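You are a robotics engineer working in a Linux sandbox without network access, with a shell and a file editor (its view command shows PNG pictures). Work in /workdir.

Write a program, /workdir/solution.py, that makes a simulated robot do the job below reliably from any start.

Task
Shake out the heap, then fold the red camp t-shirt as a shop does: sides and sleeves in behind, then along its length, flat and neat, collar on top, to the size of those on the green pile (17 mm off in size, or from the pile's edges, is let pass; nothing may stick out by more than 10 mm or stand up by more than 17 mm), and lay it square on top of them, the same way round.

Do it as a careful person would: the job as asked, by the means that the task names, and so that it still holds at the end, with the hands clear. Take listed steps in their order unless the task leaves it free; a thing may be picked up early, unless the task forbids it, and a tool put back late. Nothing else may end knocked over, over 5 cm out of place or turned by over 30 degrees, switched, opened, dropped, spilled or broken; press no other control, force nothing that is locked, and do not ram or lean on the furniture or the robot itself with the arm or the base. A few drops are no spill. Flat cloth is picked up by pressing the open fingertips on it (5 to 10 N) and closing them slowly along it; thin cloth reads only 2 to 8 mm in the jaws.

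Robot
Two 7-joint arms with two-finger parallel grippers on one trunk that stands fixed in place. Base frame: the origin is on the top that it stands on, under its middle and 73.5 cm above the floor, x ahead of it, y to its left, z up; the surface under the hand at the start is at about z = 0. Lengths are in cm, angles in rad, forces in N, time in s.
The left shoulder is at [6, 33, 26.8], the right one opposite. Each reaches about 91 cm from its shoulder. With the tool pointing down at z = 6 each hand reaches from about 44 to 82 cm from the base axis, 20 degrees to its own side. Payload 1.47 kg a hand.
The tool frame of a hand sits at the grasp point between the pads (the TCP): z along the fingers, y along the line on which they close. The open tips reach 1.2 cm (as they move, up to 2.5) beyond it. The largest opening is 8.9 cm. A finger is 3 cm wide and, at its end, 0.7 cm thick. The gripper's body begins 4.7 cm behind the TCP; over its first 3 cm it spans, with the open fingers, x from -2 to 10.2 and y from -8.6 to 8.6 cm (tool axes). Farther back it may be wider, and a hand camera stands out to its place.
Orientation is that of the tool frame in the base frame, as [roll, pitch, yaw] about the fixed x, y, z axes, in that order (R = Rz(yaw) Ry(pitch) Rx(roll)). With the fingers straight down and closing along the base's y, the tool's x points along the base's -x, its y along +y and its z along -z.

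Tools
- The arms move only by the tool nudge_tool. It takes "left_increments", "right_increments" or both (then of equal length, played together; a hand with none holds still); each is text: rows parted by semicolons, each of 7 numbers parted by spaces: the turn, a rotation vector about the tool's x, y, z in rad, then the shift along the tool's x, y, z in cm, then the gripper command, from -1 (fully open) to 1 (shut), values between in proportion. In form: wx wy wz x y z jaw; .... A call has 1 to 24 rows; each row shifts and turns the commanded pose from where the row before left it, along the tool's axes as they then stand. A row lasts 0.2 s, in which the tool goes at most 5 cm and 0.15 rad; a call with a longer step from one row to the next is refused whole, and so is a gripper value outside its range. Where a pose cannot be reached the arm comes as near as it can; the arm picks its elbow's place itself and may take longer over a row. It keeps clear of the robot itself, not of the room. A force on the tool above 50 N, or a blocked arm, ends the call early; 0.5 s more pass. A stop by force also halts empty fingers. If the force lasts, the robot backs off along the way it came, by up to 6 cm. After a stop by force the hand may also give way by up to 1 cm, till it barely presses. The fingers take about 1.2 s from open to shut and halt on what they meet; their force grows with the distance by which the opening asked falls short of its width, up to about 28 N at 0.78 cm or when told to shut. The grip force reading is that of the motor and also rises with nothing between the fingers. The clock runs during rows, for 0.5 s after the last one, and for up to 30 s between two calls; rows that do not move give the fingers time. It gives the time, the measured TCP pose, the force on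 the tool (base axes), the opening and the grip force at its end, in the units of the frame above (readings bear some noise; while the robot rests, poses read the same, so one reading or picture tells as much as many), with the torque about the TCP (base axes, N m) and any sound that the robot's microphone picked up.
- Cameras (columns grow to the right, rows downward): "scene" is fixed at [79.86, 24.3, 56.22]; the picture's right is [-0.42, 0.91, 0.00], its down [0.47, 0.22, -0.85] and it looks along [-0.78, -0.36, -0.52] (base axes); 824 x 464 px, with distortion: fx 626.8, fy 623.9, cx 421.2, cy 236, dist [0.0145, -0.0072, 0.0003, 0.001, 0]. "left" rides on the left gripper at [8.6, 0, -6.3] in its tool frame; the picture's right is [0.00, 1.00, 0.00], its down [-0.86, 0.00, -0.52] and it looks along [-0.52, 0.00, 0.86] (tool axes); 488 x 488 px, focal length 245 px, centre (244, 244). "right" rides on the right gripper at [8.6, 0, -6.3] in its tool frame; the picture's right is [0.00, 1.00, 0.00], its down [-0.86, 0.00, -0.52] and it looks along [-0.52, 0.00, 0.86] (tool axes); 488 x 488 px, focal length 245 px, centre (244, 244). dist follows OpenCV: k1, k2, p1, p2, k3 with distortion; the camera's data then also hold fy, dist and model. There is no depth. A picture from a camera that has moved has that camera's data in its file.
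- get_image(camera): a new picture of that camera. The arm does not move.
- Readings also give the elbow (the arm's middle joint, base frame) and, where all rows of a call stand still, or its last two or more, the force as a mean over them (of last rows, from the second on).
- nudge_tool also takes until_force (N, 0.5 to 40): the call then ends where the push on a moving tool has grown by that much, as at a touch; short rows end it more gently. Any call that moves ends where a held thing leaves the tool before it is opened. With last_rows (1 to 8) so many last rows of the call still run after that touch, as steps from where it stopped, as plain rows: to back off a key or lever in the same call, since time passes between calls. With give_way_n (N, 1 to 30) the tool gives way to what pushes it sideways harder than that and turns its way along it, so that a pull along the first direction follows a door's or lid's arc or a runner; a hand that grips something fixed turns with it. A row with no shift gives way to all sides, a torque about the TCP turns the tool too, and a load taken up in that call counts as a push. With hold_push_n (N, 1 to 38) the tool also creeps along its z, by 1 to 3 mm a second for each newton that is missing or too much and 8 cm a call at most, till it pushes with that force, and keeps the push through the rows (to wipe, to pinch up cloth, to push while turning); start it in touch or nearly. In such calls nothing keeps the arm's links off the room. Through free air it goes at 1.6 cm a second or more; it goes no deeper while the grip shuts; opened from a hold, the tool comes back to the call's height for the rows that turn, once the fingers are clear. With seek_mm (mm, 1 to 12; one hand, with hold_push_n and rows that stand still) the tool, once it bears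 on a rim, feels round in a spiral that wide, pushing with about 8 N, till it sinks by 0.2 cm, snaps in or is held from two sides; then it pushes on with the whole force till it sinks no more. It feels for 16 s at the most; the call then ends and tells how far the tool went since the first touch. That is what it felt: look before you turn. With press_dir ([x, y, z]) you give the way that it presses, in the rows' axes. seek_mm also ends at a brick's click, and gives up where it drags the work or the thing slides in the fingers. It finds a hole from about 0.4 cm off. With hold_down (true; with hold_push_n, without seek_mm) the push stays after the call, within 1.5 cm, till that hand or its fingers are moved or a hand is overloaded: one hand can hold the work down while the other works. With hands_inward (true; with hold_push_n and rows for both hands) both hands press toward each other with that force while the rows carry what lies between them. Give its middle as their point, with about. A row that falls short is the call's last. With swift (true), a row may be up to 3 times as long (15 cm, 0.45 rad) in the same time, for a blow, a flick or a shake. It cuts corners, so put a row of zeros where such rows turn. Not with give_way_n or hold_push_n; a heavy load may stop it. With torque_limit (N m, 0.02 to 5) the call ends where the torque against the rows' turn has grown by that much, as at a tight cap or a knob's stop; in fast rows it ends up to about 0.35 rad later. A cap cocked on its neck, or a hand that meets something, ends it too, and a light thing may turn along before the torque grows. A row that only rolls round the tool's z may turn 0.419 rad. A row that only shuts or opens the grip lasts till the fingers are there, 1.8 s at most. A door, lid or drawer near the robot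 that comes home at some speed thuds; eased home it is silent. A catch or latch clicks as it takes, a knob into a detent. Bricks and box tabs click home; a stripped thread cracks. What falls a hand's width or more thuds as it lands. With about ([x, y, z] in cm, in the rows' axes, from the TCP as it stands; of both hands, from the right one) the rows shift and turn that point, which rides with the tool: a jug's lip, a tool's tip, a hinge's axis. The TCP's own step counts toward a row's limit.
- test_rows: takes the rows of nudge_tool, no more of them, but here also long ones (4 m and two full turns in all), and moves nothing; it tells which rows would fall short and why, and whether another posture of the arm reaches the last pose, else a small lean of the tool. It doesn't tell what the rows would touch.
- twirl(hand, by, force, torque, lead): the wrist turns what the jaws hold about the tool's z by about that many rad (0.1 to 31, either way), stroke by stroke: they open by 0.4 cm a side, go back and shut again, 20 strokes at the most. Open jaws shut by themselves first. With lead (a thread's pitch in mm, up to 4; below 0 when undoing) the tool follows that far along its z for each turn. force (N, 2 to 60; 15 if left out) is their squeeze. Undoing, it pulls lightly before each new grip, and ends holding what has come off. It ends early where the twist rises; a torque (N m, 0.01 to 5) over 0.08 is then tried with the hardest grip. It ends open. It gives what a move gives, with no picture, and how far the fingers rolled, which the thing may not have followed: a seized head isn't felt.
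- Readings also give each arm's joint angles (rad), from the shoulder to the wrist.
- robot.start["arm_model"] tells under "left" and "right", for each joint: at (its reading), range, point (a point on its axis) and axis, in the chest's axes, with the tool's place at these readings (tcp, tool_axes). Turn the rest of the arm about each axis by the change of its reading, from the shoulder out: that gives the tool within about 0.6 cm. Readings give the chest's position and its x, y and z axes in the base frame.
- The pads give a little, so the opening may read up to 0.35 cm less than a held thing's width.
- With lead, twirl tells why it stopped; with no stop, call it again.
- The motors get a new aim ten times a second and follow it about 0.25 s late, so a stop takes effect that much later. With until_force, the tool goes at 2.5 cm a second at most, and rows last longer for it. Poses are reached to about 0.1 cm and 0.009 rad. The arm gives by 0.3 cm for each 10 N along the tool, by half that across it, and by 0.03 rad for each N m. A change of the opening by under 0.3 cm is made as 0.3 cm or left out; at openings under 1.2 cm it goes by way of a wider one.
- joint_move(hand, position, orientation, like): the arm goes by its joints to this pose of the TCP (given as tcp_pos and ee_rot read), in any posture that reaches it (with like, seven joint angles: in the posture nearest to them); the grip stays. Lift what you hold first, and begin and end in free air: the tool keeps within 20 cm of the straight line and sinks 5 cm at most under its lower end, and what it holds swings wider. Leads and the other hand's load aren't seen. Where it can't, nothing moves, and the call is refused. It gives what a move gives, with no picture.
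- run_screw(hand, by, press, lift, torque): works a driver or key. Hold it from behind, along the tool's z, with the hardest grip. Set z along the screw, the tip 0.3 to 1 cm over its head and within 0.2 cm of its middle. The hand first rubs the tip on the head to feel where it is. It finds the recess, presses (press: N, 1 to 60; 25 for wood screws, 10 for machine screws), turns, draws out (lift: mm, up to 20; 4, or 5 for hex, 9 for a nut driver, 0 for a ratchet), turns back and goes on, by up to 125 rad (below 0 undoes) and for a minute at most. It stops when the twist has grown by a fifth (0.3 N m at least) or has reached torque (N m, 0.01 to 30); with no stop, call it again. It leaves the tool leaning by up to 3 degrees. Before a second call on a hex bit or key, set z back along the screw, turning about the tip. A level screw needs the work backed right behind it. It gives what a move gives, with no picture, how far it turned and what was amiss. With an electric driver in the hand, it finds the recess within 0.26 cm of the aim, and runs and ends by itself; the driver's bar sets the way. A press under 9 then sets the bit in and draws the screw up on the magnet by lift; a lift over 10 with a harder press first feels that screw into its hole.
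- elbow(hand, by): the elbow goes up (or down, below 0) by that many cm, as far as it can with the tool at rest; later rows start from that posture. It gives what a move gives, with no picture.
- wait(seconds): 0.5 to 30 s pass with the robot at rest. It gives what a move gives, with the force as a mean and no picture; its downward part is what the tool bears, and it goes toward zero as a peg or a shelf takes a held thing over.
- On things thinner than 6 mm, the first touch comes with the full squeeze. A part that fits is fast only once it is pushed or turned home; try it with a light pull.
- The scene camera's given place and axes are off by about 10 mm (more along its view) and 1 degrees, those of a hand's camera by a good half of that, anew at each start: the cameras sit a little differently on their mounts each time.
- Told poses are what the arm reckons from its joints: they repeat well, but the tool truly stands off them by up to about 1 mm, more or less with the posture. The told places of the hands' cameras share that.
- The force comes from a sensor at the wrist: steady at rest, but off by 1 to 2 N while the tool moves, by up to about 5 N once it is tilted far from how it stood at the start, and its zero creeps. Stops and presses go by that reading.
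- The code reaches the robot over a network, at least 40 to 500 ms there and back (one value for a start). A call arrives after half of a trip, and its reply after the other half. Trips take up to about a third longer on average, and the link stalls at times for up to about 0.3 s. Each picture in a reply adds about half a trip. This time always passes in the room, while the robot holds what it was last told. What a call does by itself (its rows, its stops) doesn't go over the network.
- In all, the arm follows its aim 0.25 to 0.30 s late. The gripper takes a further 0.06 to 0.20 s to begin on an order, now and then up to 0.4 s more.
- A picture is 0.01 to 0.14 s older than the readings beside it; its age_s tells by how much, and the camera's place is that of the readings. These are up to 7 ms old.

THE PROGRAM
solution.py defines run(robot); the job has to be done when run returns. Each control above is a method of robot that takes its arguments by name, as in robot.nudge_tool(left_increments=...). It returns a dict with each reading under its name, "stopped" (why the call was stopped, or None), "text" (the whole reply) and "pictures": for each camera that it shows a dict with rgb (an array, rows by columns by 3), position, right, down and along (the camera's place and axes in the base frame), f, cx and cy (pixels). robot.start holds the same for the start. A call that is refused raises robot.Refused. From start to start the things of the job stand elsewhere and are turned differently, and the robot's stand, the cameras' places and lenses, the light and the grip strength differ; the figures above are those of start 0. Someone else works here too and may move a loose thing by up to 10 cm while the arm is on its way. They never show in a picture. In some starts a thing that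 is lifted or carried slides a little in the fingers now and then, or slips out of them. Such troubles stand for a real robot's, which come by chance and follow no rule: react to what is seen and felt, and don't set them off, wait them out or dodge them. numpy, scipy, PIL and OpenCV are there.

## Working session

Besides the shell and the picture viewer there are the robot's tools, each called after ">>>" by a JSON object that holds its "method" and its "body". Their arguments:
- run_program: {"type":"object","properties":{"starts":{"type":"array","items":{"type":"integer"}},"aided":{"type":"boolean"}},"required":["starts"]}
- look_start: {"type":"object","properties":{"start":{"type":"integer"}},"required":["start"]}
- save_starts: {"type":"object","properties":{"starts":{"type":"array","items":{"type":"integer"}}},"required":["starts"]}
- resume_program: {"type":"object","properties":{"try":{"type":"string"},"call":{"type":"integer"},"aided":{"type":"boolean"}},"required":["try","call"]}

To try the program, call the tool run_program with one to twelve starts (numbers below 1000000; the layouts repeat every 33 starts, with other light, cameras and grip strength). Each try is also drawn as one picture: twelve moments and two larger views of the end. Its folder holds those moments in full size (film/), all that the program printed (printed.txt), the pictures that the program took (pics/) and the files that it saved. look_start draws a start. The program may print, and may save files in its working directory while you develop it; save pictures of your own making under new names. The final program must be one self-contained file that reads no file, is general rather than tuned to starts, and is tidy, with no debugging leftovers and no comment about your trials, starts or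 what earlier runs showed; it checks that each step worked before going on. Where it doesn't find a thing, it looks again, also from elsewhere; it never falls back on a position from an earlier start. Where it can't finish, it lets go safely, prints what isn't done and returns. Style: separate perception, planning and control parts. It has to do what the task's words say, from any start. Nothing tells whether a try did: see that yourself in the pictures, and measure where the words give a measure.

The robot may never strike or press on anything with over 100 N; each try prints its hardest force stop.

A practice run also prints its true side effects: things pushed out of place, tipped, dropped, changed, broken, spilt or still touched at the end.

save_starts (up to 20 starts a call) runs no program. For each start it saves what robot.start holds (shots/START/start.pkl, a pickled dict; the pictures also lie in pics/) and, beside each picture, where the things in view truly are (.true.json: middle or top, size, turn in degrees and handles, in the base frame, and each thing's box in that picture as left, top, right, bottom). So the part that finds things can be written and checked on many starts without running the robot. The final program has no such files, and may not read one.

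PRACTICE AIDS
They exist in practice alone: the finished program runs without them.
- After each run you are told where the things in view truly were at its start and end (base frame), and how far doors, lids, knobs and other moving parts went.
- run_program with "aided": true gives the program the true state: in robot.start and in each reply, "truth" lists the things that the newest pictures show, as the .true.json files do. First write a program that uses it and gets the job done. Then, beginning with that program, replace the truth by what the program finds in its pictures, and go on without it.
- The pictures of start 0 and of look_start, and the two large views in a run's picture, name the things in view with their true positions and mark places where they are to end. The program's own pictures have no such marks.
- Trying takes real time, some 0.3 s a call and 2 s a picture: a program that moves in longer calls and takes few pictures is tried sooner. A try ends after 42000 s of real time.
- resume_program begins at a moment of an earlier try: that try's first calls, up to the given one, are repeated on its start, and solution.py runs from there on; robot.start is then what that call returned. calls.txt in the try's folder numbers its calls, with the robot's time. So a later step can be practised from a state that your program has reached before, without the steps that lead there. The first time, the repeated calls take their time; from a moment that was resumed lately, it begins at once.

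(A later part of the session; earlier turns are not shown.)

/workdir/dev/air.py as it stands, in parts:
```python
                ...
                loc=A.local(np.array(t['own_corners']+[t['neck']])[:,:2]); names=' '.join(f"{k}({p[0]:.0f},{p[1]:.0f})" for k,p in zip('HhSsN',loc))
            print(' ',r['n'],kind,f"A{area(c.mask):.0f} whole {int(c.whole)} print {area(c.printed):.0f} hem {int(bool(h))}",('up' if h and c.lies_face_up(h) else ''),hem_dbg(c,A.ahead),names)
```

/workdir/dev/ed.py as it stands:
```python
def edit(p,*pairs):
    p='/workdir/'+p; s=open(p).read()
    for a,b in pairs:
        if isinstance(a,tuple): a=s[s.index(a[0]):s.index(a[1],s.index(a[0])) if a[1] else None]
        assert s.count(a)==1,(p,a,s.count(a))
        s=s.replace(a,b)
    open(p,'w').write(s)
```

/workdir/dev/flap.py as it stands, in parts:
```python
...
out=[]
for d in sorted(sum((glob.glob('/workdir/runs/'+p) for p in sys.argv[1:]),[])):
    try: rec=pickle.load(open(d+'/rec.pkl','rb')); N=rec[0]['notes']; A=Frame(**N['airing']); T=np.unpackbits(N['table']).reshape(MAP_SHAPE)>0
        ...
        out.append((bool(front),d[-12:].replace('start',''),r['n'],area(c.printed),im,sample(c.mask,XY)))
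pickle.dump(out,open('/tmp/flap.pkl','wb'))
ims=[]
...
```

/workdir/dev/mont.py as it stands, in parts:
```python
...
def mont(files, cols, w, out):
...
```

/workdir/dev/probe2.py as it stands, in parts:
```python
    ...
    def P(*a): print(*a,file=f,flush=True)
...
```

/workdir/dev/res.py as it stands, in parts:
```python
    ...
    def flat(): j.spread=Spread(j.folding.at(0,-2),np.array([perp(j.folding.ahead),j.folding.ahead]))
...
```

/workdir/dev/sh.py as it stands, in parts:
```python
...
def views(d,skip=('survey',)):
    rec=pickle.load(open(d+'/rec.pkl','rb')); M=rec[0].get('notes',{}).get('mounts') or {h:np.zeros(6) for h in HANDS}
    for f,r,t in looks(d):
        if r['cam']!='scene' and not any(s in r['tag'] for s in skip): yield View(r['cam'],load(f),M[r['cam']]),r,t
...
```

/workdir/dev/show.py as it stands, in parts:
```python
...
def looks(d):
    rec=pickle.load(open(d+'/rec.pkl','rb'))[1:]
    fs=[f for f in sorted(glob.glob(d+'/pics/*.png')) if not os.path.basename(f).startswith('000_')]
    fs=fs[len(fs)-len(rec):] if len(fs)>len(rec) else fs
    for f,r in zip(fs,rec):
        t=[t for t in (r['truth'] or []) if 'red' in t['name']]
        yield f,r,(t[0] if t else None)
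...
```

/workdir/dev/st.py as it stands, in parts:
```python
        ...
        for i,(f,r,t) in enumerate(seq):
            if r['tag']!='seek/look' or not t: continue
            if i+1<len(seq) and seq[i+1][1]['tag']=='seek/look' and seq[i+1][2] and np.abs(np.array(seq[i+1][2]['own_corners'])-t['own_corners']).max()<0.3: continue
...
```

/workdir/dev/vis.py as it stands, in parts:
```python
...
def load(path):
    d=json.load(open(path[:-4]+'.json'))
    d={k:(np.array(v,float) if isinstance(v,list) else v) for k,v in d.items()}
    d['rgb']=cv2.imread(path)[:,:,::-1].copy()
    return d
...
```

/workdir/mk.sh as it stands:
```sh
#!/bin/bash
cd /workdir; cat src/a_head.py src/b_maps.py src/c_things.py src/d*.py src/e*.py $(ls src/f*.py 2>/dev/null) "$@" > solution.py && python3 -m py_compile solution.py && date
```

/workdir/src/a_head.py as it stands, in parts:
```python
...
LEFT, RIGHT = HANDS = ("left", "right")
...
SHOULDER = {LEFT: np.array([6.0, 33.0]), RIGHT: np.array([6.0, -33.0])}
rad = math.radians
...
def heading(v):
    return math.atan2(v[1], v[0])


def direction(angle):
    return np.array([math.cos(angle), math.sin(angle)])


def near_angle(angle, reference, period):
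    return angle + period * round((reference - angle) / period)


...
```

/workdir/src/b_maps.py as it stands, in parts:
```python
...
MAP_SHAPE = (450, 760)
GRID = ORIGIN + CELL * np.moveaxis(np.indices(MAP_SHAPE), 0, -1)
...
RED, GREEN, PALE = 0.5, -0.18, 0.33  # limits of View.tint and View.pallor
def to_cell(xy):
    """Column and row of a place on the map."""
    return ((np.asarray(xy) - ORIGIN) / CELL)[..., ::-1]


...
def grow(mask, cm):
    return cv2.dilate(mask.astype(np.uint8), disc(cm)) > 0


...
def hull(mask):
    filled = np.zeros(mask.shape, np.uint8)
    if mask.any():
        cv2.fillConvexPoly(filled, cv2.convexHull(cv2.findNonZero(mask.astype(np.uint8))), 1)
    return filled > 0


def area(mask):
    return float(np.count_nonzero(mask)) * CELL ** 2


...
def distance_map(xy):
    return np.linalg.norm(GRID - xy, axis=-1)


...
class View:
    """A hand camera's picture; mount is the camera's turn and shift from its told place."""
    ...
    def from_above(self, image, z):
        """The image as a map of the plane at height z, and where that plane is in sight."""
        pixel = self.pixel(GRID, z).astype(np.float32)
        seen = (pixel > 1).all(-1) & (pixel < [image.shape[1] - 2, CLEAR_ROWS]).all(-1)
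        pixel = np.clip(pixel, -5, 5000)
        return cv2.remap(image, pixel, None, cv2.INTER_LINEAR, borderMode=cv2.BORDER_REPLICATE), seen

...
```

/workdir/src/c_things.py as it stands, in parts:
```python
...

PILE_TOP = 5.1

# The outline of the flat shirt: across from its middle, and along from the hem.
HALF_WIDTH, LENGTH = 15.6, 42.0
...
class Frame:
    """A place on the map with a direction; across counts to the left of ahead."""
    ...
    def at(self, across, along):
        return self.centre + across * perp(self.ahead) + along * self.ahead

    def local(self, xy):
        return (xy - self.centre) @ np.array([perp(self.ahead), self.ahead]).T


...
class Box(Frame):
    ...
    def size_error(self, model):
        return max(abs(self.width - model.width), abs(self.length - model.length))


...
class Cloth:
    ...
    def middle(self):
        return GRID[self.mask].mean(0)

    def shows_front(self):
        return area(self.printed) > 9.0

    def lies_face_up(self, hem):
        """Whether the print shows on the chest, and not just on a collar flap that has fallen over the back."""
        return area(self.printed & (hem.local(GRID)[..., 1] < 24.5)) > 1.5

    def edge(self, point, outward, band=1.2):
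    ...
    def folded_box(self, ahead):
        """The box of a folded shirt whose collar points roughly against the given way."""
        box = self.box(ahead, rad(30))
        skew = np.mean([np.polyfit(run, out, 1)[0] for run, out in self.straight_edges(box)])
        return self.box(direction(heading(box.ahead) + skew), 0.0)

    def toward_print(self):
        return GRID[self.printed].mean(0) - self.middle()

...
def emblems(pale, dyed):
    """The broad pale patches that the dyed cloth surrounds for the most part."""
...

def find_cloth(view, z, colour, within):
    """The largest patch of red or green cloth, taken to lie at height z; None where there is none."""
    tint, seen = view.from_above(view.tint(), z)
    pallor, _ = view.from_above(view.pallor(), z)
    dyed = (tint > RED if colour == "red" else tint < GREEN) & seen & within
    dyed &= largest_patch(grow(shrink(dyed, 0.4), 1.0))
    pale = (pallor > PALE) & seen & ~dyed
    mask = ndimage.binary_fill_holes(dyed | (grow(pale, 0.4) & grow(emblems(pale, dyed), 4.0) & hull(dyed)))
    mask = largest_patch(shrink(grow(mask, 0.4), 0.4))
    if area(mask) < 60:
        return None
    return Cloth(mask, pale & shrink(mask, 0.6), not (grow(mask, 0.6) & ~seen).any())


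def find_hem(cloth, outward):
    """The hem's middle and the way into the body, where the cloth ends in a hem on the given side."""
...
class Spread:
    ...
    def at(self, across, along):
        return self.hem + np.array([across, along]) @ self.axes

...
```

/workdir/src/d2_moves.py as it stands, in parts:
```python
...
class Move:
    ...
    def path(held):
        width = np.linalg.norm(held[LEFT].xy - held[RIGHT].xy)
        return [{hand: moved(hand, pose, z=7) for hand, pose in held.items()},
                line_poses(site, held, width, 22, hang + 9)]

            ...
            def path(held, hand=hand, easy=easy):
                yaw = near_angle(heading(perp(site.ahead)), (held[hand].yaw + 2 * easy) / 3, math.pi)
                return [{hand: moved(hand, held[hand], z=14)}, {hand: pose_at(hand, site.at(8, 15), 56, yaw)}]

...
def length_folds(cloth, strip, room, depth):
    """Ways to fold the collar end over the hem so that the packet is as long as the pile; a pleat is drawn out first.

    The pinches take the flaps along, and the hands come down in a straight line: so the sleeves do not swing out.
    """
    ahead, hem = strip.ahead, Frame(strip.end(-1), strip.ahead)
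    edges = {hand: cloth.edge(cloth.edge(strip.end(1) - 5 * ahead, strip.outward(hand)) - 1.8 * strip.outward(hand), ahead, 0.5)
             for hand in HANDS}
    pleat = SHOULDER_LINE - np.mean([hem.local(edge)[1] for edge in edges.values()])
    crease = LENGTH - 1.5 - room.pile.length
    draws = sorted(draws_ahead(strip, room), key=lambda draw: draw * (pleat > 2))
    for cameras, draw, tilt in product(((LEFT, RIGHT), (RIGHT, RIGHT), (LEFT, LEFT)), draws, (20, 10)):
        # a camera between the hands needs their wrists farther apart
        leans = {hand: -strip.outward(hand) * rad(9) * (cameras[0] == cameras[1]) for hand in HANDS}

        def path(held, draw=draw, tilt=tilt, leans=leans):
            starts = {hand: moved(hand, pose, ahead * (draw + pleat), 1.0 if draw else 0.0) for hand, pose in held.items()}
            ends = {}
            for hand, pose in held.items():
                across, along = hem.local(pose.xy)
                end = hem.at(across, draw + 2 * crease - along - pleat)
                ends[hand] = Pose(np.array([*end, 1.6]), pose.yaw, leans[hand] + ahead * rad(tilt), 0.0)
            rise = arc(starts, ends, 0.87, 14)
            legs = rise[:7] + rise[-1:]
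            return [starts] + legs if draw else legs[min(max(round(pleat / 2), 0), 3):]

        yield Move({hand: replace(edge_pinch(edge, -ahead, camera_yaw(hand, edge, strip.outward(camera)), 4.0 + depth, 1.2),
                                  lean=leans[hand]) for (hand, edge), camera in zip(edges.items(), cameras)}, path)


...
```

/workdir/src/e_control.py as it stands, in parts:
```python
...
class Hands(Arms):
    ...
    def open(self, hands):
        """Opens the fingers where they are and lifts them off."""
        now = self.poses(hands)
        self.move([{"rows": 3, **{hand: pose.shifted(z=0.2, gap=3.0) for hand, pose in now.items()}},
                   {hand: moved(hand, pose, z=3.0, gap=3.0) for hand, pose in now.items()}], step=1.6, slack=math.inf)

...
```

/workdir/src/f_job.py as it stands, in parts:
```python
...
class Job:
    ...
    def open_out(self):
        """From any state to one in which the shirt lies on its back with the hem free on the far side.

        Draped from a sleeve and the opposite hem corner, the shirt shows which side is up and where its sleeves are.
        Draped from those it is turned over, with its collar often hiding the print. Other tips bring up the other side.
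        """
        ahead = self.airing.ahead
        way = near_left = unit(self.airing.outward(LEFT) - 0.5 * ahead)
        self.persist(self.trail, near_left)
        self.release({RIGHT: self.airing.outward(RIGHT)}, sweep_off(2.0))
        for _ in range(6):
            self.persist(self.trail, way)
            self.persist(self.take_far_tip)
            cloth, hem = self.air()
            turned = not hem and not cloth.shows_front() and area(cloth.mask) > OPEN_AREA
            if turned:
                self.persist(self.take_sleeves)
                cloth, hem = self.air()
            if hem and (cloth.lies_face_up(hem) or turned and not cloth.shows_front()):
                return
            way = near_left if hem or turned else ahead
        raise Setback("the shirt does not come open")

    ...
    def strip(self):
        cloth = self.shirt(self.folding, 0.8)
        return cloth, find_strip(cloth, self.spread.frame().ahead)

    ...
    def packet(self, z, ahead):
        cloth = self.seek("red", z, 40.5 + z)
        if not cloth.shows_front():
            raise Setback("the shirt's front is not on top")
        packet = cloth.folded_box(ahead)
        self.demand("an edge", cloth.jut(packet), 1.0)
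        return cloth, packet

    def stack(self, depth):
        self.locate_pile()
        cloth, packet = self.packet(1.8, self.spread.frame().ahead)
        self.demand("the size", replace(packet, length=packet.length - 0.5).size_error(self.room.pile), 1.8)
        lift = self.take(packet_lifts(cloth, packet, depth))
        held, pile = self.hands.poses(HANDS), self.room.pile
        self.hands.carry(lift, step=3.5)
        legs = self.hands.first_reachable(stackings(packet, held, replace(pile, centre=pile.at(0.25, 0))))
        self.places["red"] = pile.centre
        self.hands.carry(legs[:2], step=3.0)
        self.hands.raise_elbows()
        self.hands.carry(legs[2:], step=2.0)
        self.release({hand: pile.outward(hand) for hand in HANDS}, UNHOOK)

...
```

View /workdir/dev/m.png

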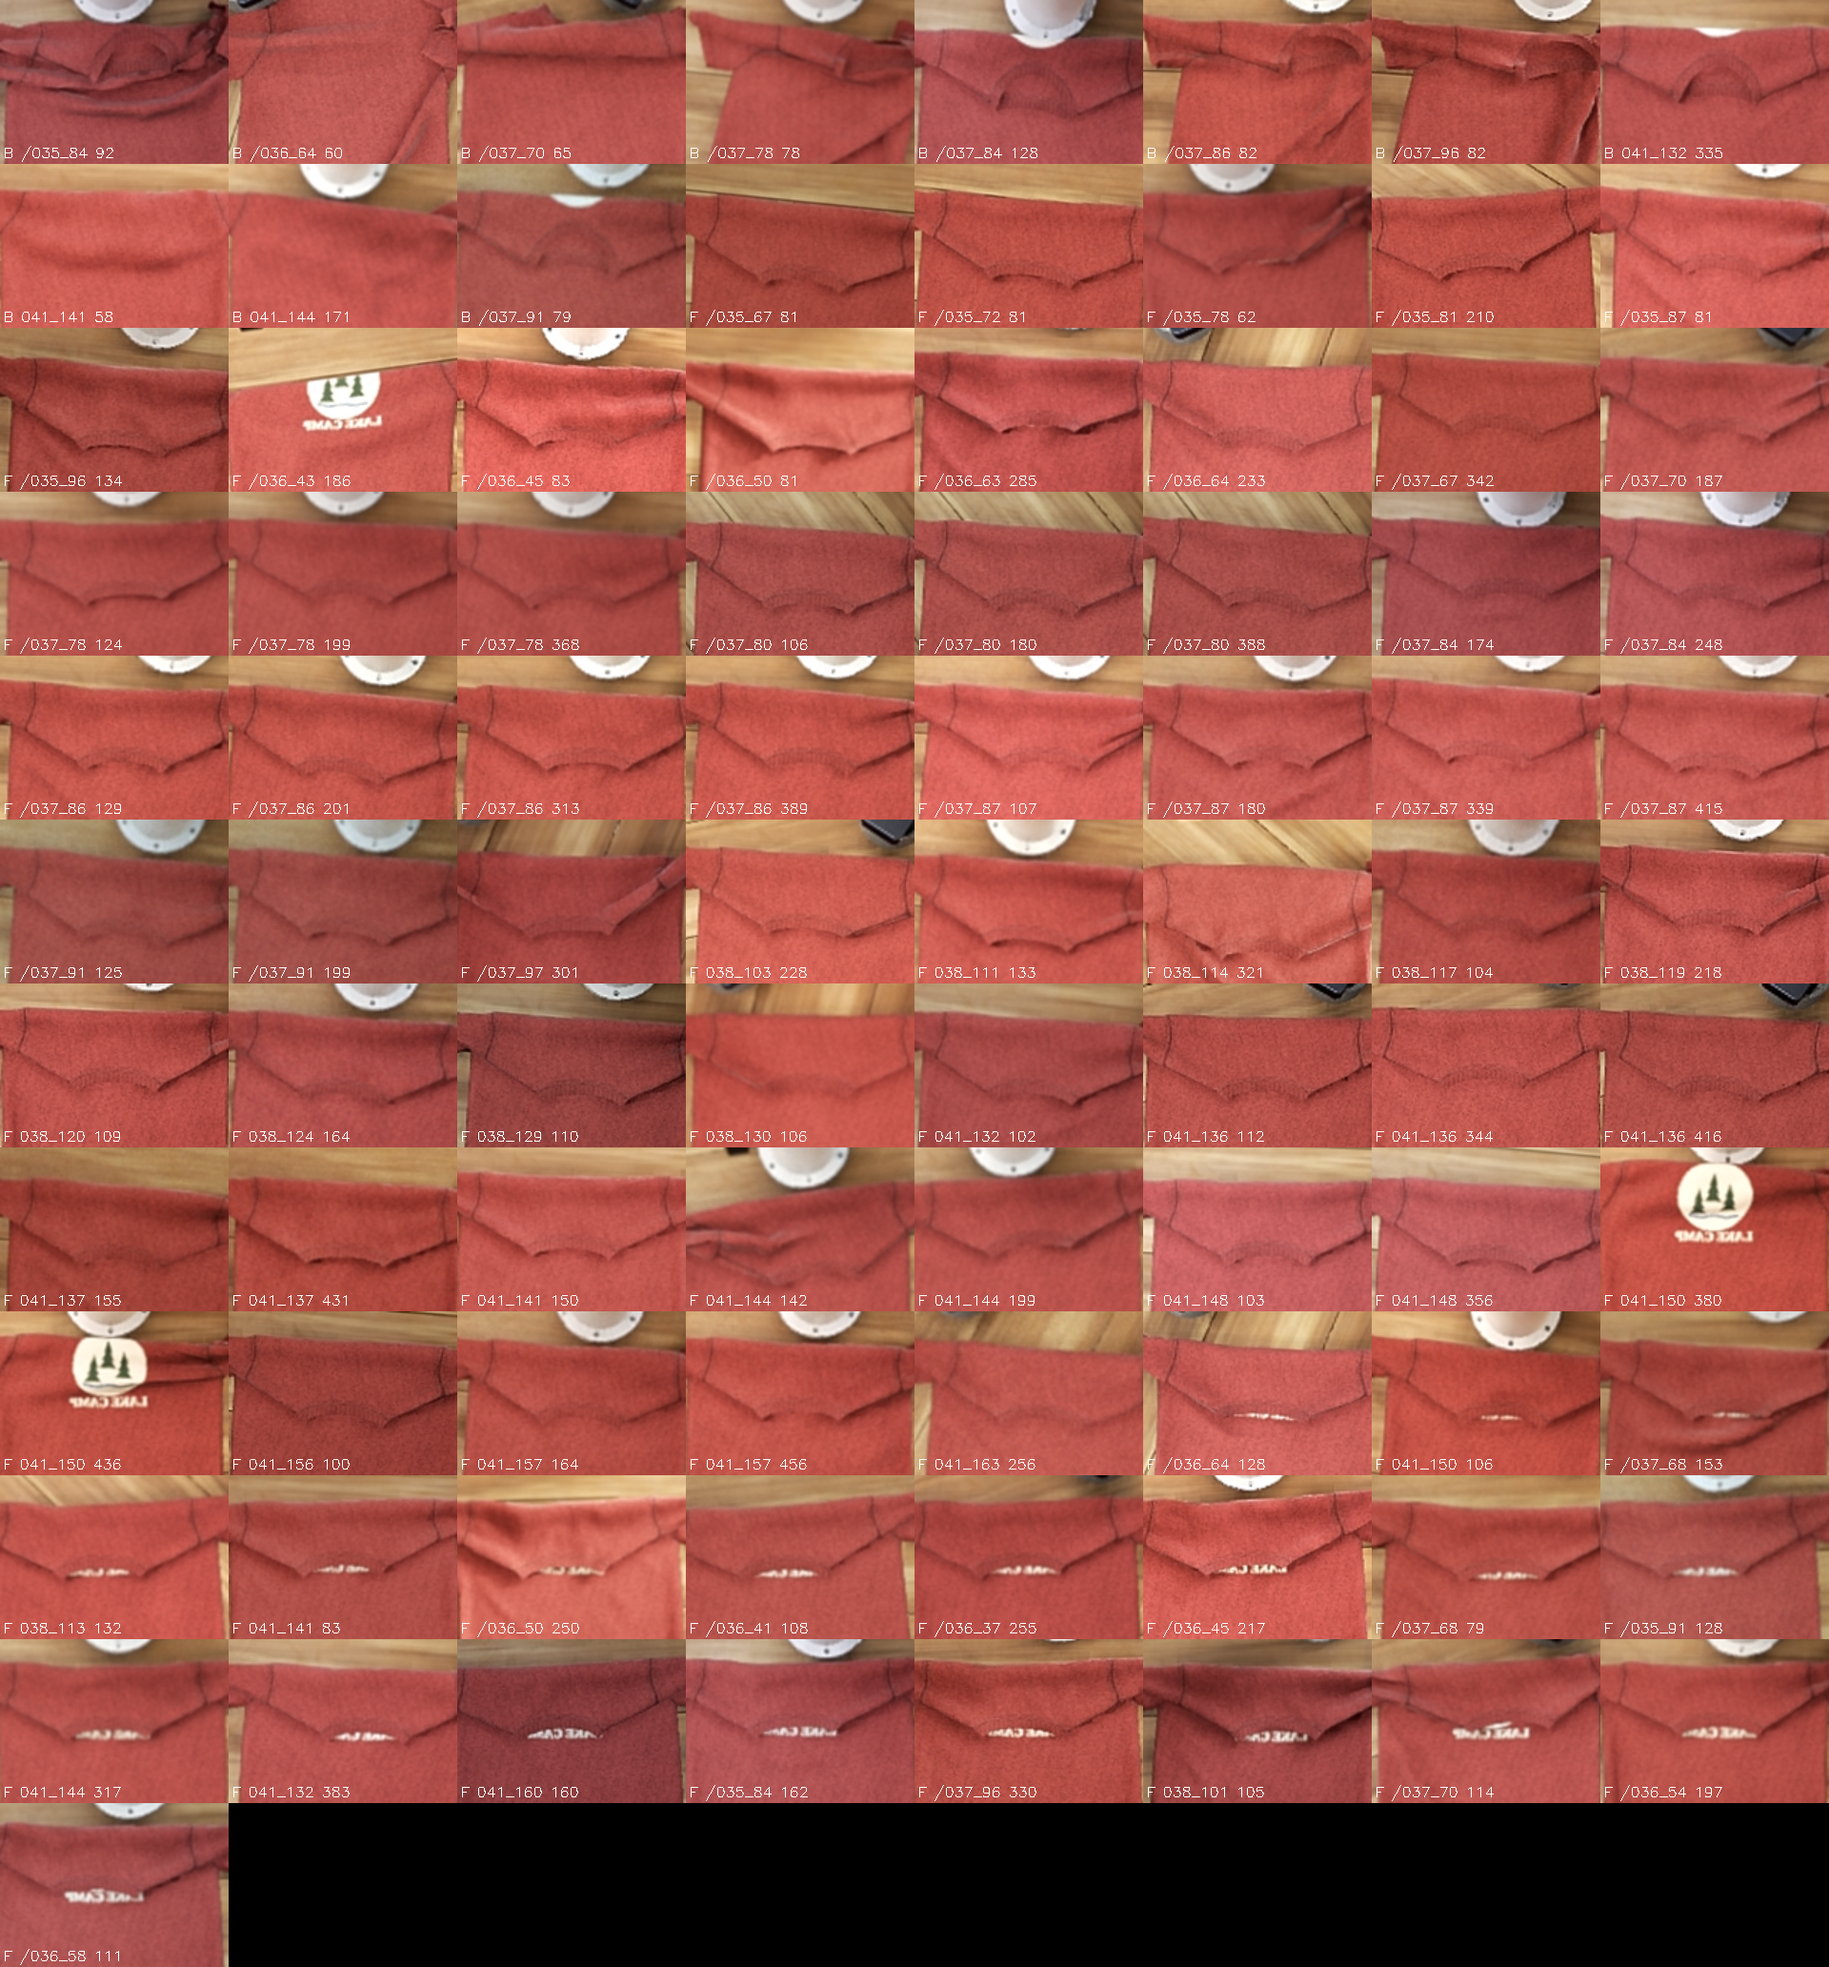

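```bash
cd /workdir && python3 - <<'E'
import sys; sys.path.insert(0,'/workdir/dev'); from ed import edit
edit('src/c_things.py',
("""    pale = (pallor > PALE) & seen & ~dyed
    mask = ndimage.binary_fill_holes(dyed | (grow(pale, 0.4) & grow(emblems(pale, dyed), 4.0) & hull(dyed)))""",
"""    pale = (pallor > PALE) & seen & ~dyed & hull(dyed) & ~ARM_BASES
    mask = ndimage.binary_fill_holes(dyed | (grow(pale, 0.4) & grow(emblems(pale, dyed), 4.0) & hull(dyed)))"""),
("PILE_TOP = 5.1\n","PILE_TOP = 5.1\nARM_BASES = (distance_map(SHOULDER[LEFT]) < 7.2) | (distance_map(SHOULDER[RIGHT]) < 7.2)  # as white as the print\n"))
edit('src/d2_moves.py',("crease = LENGTH - 1.5 - room.pile.length","crease = LENGTH - 2.2 - room.pile.length"))
E
cd dev; cat > cmp.py <<'E'
import sys,re; sys.path.insert(0,'/workdir/dev')
from sh import *
from multiprocessing import Pool
old=dict(globals()); exec(open('/workdir/old/src_041/c_things.py').read(),old)
def one(d):
    out=[]
    try: rec=pickle.load(open(d+'/rec.pkl','rb')); N=rec[0]['notes']; T=np.unpackbits(N['table']).reshape(MAP_SHAPE)>0
    except Exception: return out
    for f,r,t in looks(d):
        if r['cam']=='scene' or 'peek' in r['tag'] or 'scan' in r['tag']: continue
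        v=View(r['cam'],load(f),N['mounts'][r['cam']])
        for col,z in (('red',0.6),('green',4.5)):
            a=old['find_cloth'](v,z,col,grow(T,6)); b=find_cloth(v,z,col,grow(T,6))
            if not a or not b or not a.whole: continue
            if abs(area(a.printed)-area(b.printed))>3 or abs(area(a.mask)-area(b.mask))>8:
                im=v.from_above(v.rgb,z)[0][:,:,::-1].copy()
                for m,c in ((a.mask,(255,0,0)),(b.mask,(0,255,255))): cv2.drawContours(im,cv2.findContours(m.astype(np.uint8),cv2.RETR_LIST,1)[0],-1,c,1)
                m=to_cell(b.middle()).astype(int); im=cv2.getRectSubPix(im,(260,260),(float(m[0]),float(m[1])))
                cv2.putText(im,f"{d[-12:].replace('start','')} {r['n']} {area(a.printed):.0f}>{area(b.printed):.0f}",(3,250),0,0.5,(255,255,255),1); out.append(im)
    return out
ds=sorted(sum((glob.glob('/workdir/runs/'+p) for p in sys.argv[1:]),[]))
ims=sum(Pool(8).map(one,ds),[]); print(len(ims)); mont(ims[:49],7,270,'/workdir/dev/m.png')
E
nproc; time python3 cmp.py '036*' '038*' '041*'
```

```text
2
244
real	5m58.479s
user	10m58.228s
sys	0m44.607s
```

View /workdir/dev/m.png

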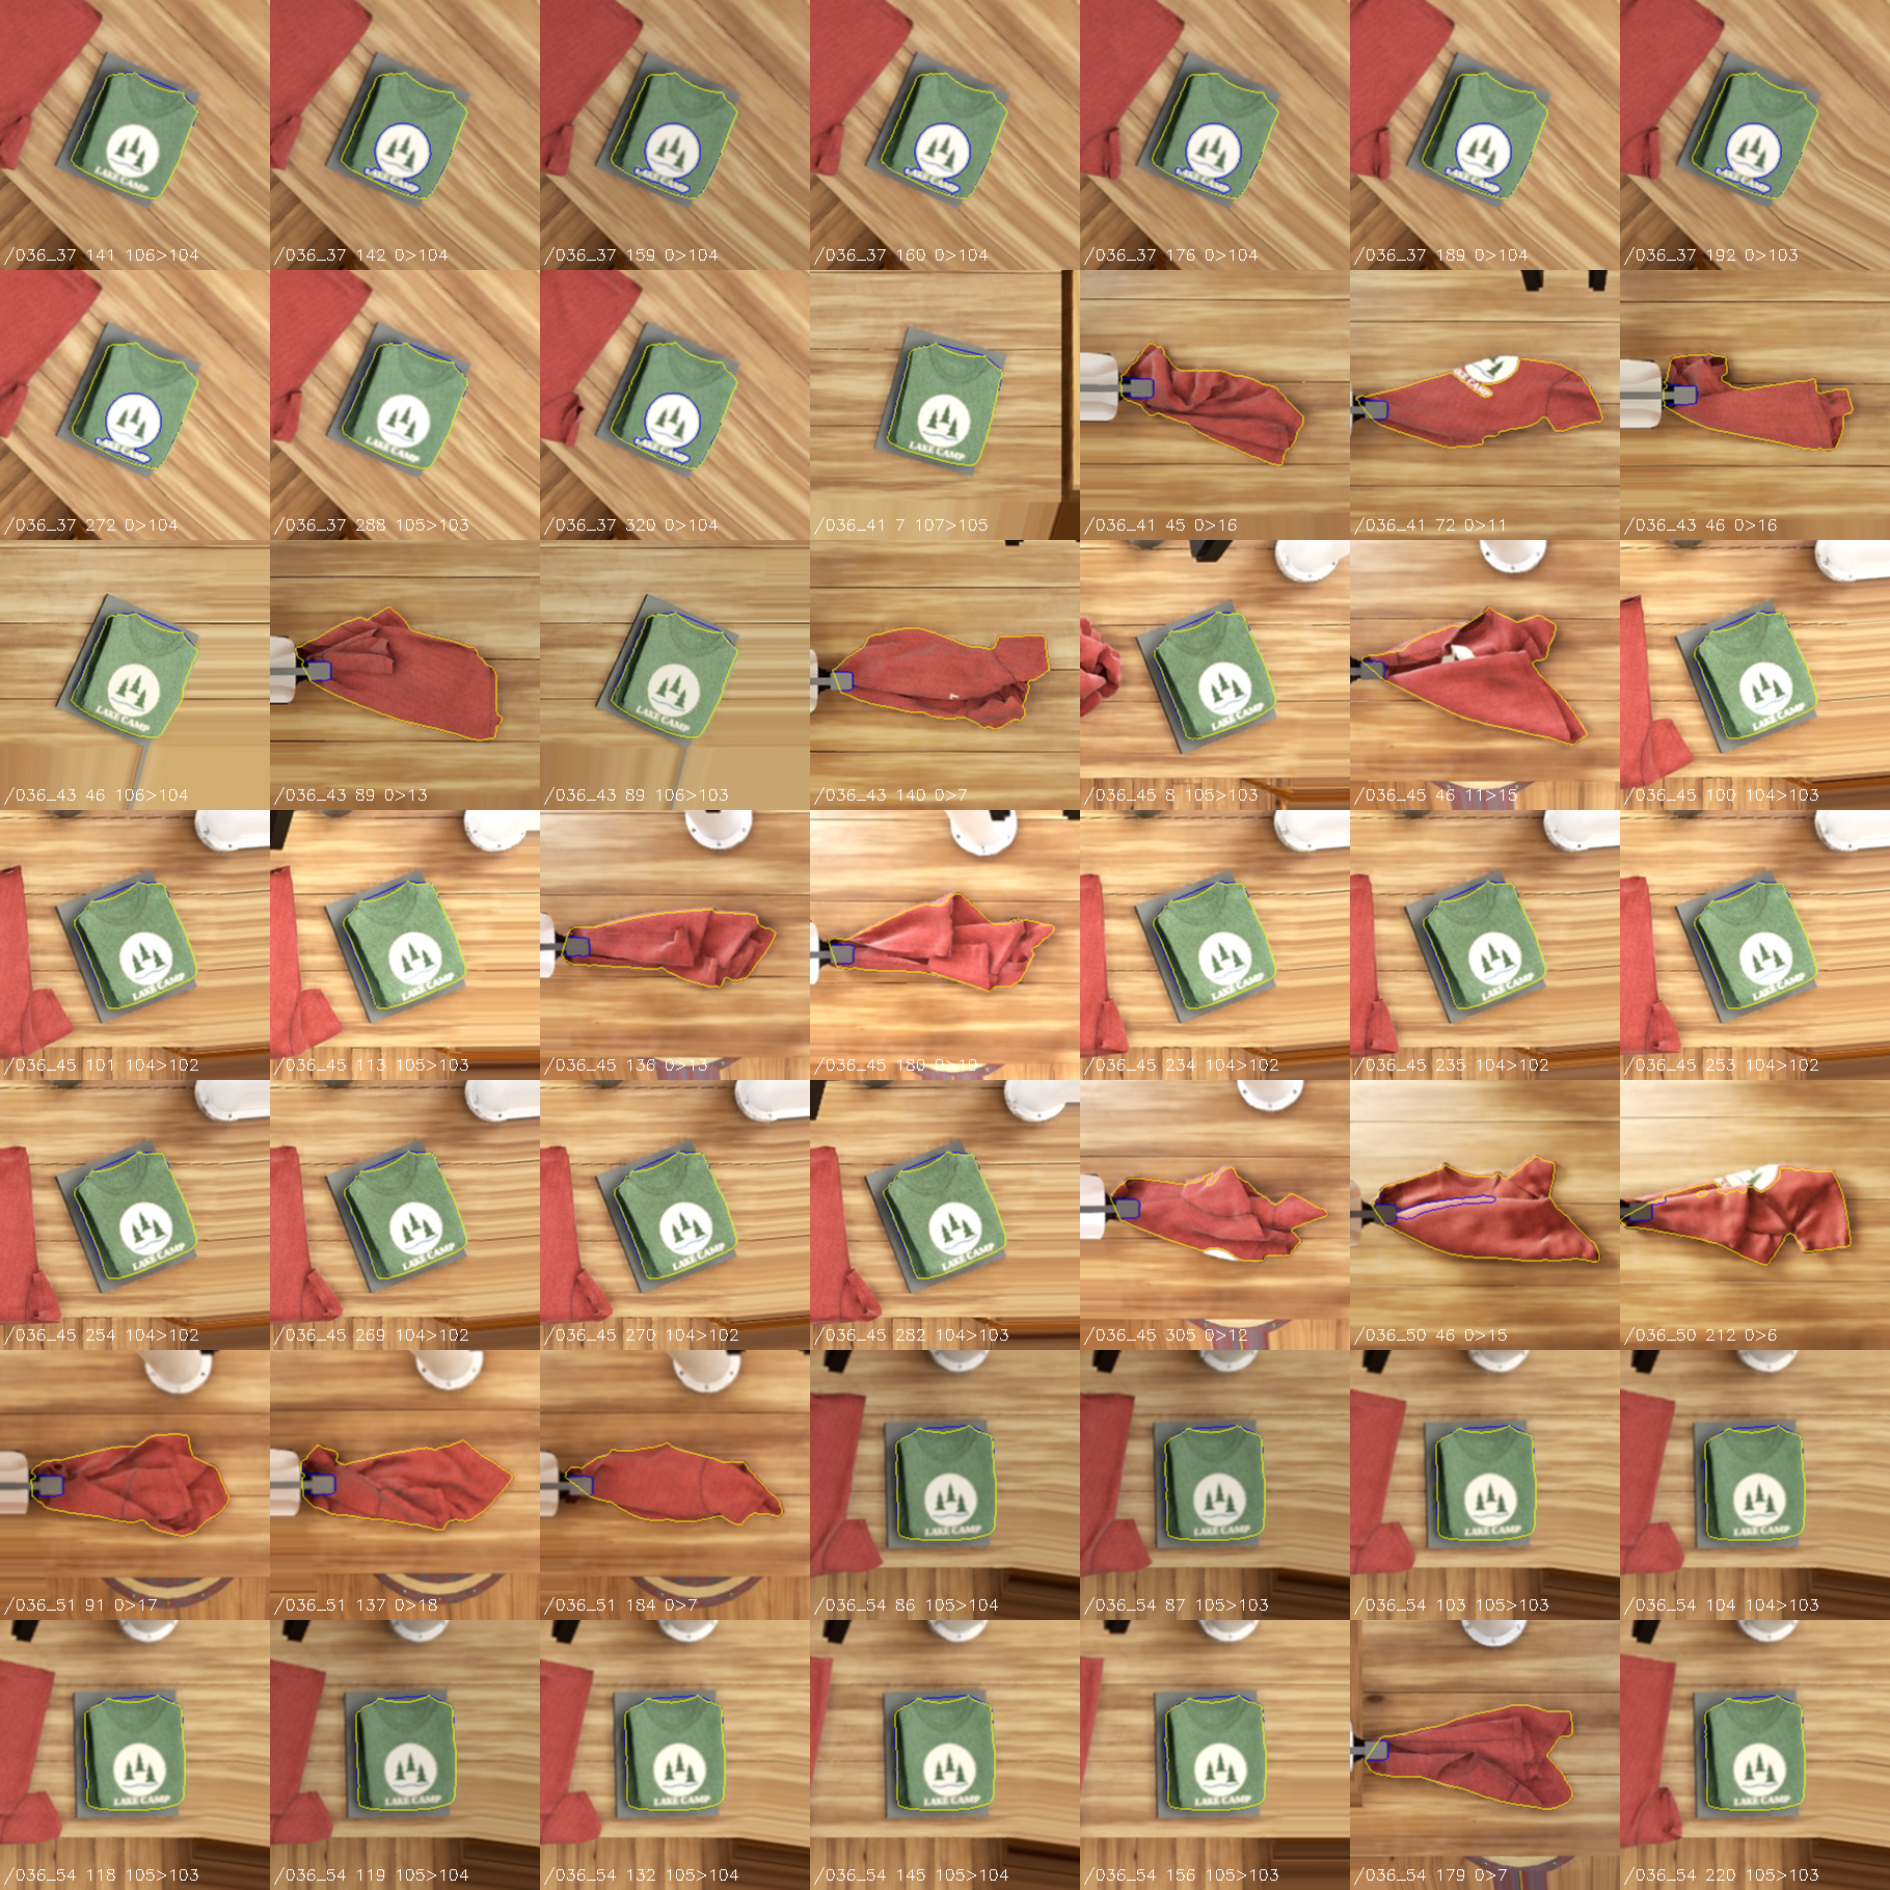

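```bash
cd /workdir/dev; cat > cmp.py <<'E'
import sys,re; sys.path.insert(0,'/workdir/dev')
from sh import *
from multiprocessing import Pool
old=dict(globals()); exec(open('/workdir/old/src_041/c_things.py').read(),old)
def one(d):
    out=[]
    rec=pickle.load(open(d+'/rec.pkl','rb')); N=rec[0]['notes']; T=np.unpackbits(N['table']).reshape(MAP_SHAPE)>0; k=0; last=None
    for f,r,t in looks(d):
        if r['tag']!='seek/look': continue
        v=View(r['cam'],load(f),N['mounts'][r['cam']])
        if abs(v.eye[2]-50)<1 and k<2:
            k+=1; G=[g for g in r['truth'] if 'green' in g['name'] and g['centre'][2]>3][0]; P=Box(np.array(G['centre'][:2]),-direction(rad(G['yaw']+90)),18.9,22.9); s=''
            for fc in (old['find_cloth'],find_cloth):
                c=fc(v,4.5,'green',grow(T,6)); b=c.folded_box(c.toward_print()); s+=f" | {b.width+.9:.1f}x{b.length+1.35:.1f} {P.local(b.at(0,-.45)).round(1)} {math.degrees(near_angle(heading(b.ahead)-heading(P.ahead),0,2*math.pi)):.1f}"
            print(d[-12:],r['n'],s)
            continue
        if last is not None and np.abs(v.eye-last).max()<1: continue
        last=v.eye
        a=old['find_cloth'](v,0.6,'red',grow(T,6)); b=find_cloth(v,0.6,'red',grow(T,6))
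        if not a or not b or not a.whole: continue
        if abs(area(a.printed)-area(b.printed))>3 or abs(area(a.mask)-area(b.mask))>8:
            im=v.from_above(v.rgb,0.6)[0][:,:,::-1].copy()
            for m,c in ((a.mask,(255,0,0)),(b.mask,(0,255,255))): cv2.drawContours(im,cv2.findContours(m.astype(np.uint8),cv2.RETR_LIST,1)[0],-1,c,1)
            m=to_cell(b.middle()).astype(int); im=cv2.getRectSubPix(im,(260,260),(float(m[0]),float(m[1])))
            cv2.putText(im,f"{d[-12:].replace('start','')} {r['n']} {area(a.printed):.0f}>{area(b.printed):.0f}",(3,250),0,0.5,(255,255,255),1); out.append(im)
    return out
ds=sorted(sum((glob.glob('/workdir/runs/'+p) for p in sys.argv[1:]),[]))
ims=sum(Pool(2).map(one,ds),[]); print(len(ims)); mont(ims[:35],7,270,'/workdir/dev/m.png')
E
time python3 cmp.py '041*'
```

```text
041_start132 19  | 18.6x22.6 [-0.2 -0.1] -0.7 | 18.6x22.6 [-0.2 -0.1] -0.7
041_start132 105  | 18.6x22.6 [-0.2 -0. ] -0.8 | 18.6x22.6 [-0.2 -0. ] -0.8
041_start136 20  | 18.6x22.4 [-0.2 -0. ] -0.7 | 18.6x22.4 [-0.2 -0. ] -0.7
041_start136 115  | 18.7x22.5 [-0.2 -0.1] -0.6 | 18.7x22.5 [-0.2 -0.1] -0.6
041_start150 19  | 18.6x22.7 [-0.1  0. ] -0.9 | 18.6x22.7 [-0.1  0. ] -0.9
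041_start150 109  | 18.6x22.6 [-0.2  0. ] -0.9 | 18.6x22.6 [-0.2  0. ] -0.9
041_start156 19  | 18.7x22.7 [-0.2  0. ] -0.8 | 18.7x22.6 [-0.2 -0. ] -0.7
041_start156 103  | 18.7x22.7 [-0.2  0. ] -0.5 | 18.7x22.7 [-0.2  0. ] -0.4
041_start157 19  | 18.6x22.6 [-0.1  0.1] -0.7 | 18.6x22.6 [-0.2  0.1] -0.7
041_start157 167  | 18.6x22.6 [-0.2  0.1] -1.0 | 18.6x22.6 [-0.2  0.1] -1.0
041_start160 20  | 18.7x22.7 [-0.2  0. ] -0.7 | 18.7x22.6 [-0.2  0. ] -0.7
041_start160 163  | 18.7x22.7 [-0.2 -0.1] -0.7 | 18.7x22.7 [-0.2 -0.1] -0.6
041_start137 19  | 18.6x22.6 [-0.1 -0. ] -0.4 | 18.6x22.6 [-0.1 -0. ] -0.4
041_start137 158  | 18.6x22.6 [-0.1 -0. ] -0.5 | 18.6x22.6 [-0.1 -0. ] -0.5
041_start141 19  | 18.5x22.6 [-0.1  0.2] -0.6 | 18.5x22.6 [-0.1  0.2] -0.6
041_start141 153  | 18.6x22.6 [-0.2  0.2] -0.7 | 18.6x22.6 [-0.2  0.2] -0.7
041_start144 19  | 18.8x22.8 [-0.2 -0. ] -0.2 | 18.8x22.8 [-0.2 -0. ] -0.1
041_start144 319  | 18.8x22.7 [-0.2 -0. ] -0.1 | 18.7x22.7 [-0.2 -0.1] -0.1
041_start148 20  | 18.6x22.5 [-0.1 -0.1] -0.9 | 18.6x22.5 [-0.1 -0.1] -0.9
041_start148 106  | 18.6x22.6 [-0.1 -0. ] -0.9 | 18.6x22.6 [-0.1 -0. ] -0.9
041_start163 19  | 18.7x22.4 [-0.2 -0. ] -0.0 | 18.7x22.4 [-0.2 -0. ] -0.0
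041_start163 258  | 18.7x22.3 [-0.2 -0. ] 0.2 | 18.7x22.3 [-0.2 -0. ] 0.2
6
real	0m27.756s
user	0m51.434s
sys	0m3.313s
```

View /workdir/dev/m.png

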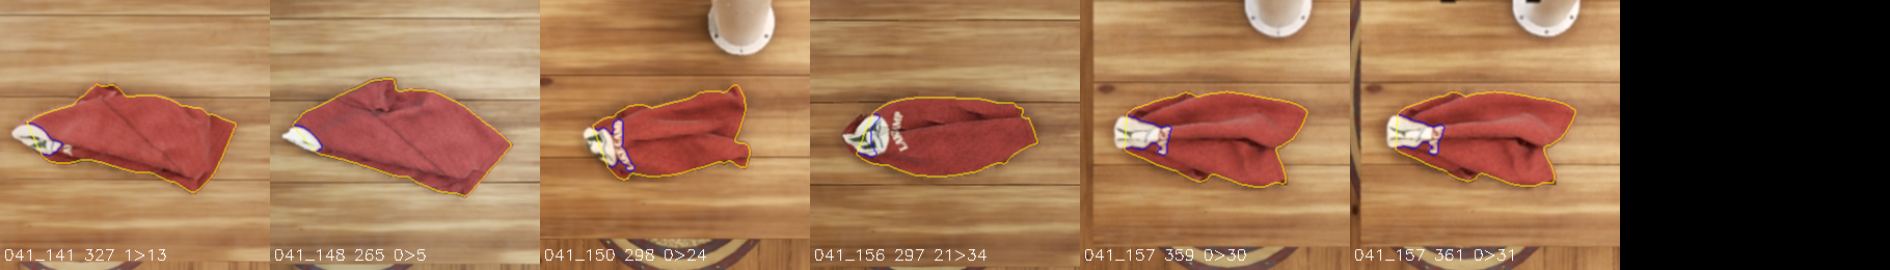

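```bash
cd /workdir && python3 - <<'E'
import sys; sys.path.insert(0,'/workdir/dev'); from ed import edit
edit('src/c_things.py',
('''    def lies_face_up(self, hem):
        """Whether the print shows on the chest, and not just on a collar flap that has fallen over the back."""
        return area(self.printed & (hem.local(GRID)[..., 1] < 24.5)) > 1.5
''','''    def lies_face_down(self, hem):
        """Whether the print shows only on a collar flap that has fallen over the back, and not on the chest."""
        return area(self.printed) > 1.5 > area(self.printed & (hem.local(GRID)[..., 1] < 24.5))
'''))
edit('src/f_job.py',
("if hem and (cloth.lies_face_up(hem) or turned and not cloth.shows_front()):","if hem and not cloth.lies_face_down(hem):"),
("replace(packet, length=packet.length - 0.5).size_error(self.room.pile), 1.8)","packet.size_error(self.room.pile), 1.8)"),
("""        Draped from those it is turned over, with its collar often hiding the print. Other tips bring up the other side.
""","""        Draped from those it is turned over. Other tips bring up the other side. As the collar often hides the print,
        the side is checked again once the shirt is laid flat.
"""))
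E
sed -i 's/lies_face_up(h)/lies_face_down(h)/; s/(.up. if h/("DOWN" if h/' dev/air.py
cd dev; python3 - <<'E'
import sys,re; sys.path.insert(0,'/workdir/dev')
from sh import *
out=pickle.load(open('/tmp/flap.pkl','rb'))
for fr,name,n,pr,_,_ in out:
    if fr and not (name.endswith(('_150','_43')) or pr>9): continue
    d=glob.glob('/workdir/runs/'+name.strip('/').replace('_','_start'))[0]
    rec=pickle.load(open(d+'/rec.pkl','rb')); N=rec[0]['notes']; A=Frame(**N['airing']); T=np.unpackbits(N['table']).reshape(MAP_SHAPE)>0
    for f,r,t in looks(d):
        if r['n']==n:
            c=find_cloth(View(r['cam'],load(f),N['mounts'][r['cam']]),0.6,'red',grow(T,6)); h=find_hem(c,A.ahead)
            print('F' if fr else 'B',name,n,round(pr),round(area(c.printed),1),h and c.lies_face_down(h))
E
```

```text
F /035_68 60 25 24.6 False
F /035_78 218 75 75.2 False
F /035_81 121 13 13.3 False
B /035_84 92 0 0.0 False
F /035_86 104 85 84.1 False
F /035_91 232 16 15.8 False
F /035_97 112 10 10.5 False
F /036_37 124 10 10.2 False
F /036_43 186 0 0.0 False
F /036_54 63 82 82.5 False
F /036_54 328 19 18.7 False
F /036_55 237 13 13.0 False
F /036_63 162 35 34.8 False
B /036_64 60 0 0.0 False
F /036_65 114 55 54.7 False
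F /037_68 263 91 90.9 False
B /037_70 65 0 0.0 False
B /037_78 78 0 0.0 False
B /037_84 128 0 0.0 False
B /037_86 82 0 0.0 False
B /037_91 79 9 8.4 True
B /037_96 82 0 0.0 False
F /037_96 129 14 14.2 False
F /037_97 89 55 55.4 False
B 038_103 118 23 22.8 True
F 038_116 112 66 66.2 False
B 041_132 335 0 0.0 False
B 041_141 58 0 0.0 False
F 041_141 368 18 18.0 False
B 041_144 171 0 0.0 False
F 041_150 106 1 0.5 False
F 041_150 380 0 88.1 False
F 041_150 436 0 79.5 False
F 041_156 340 15 14.5 False
F 041_162 217 99 99.4 False
```

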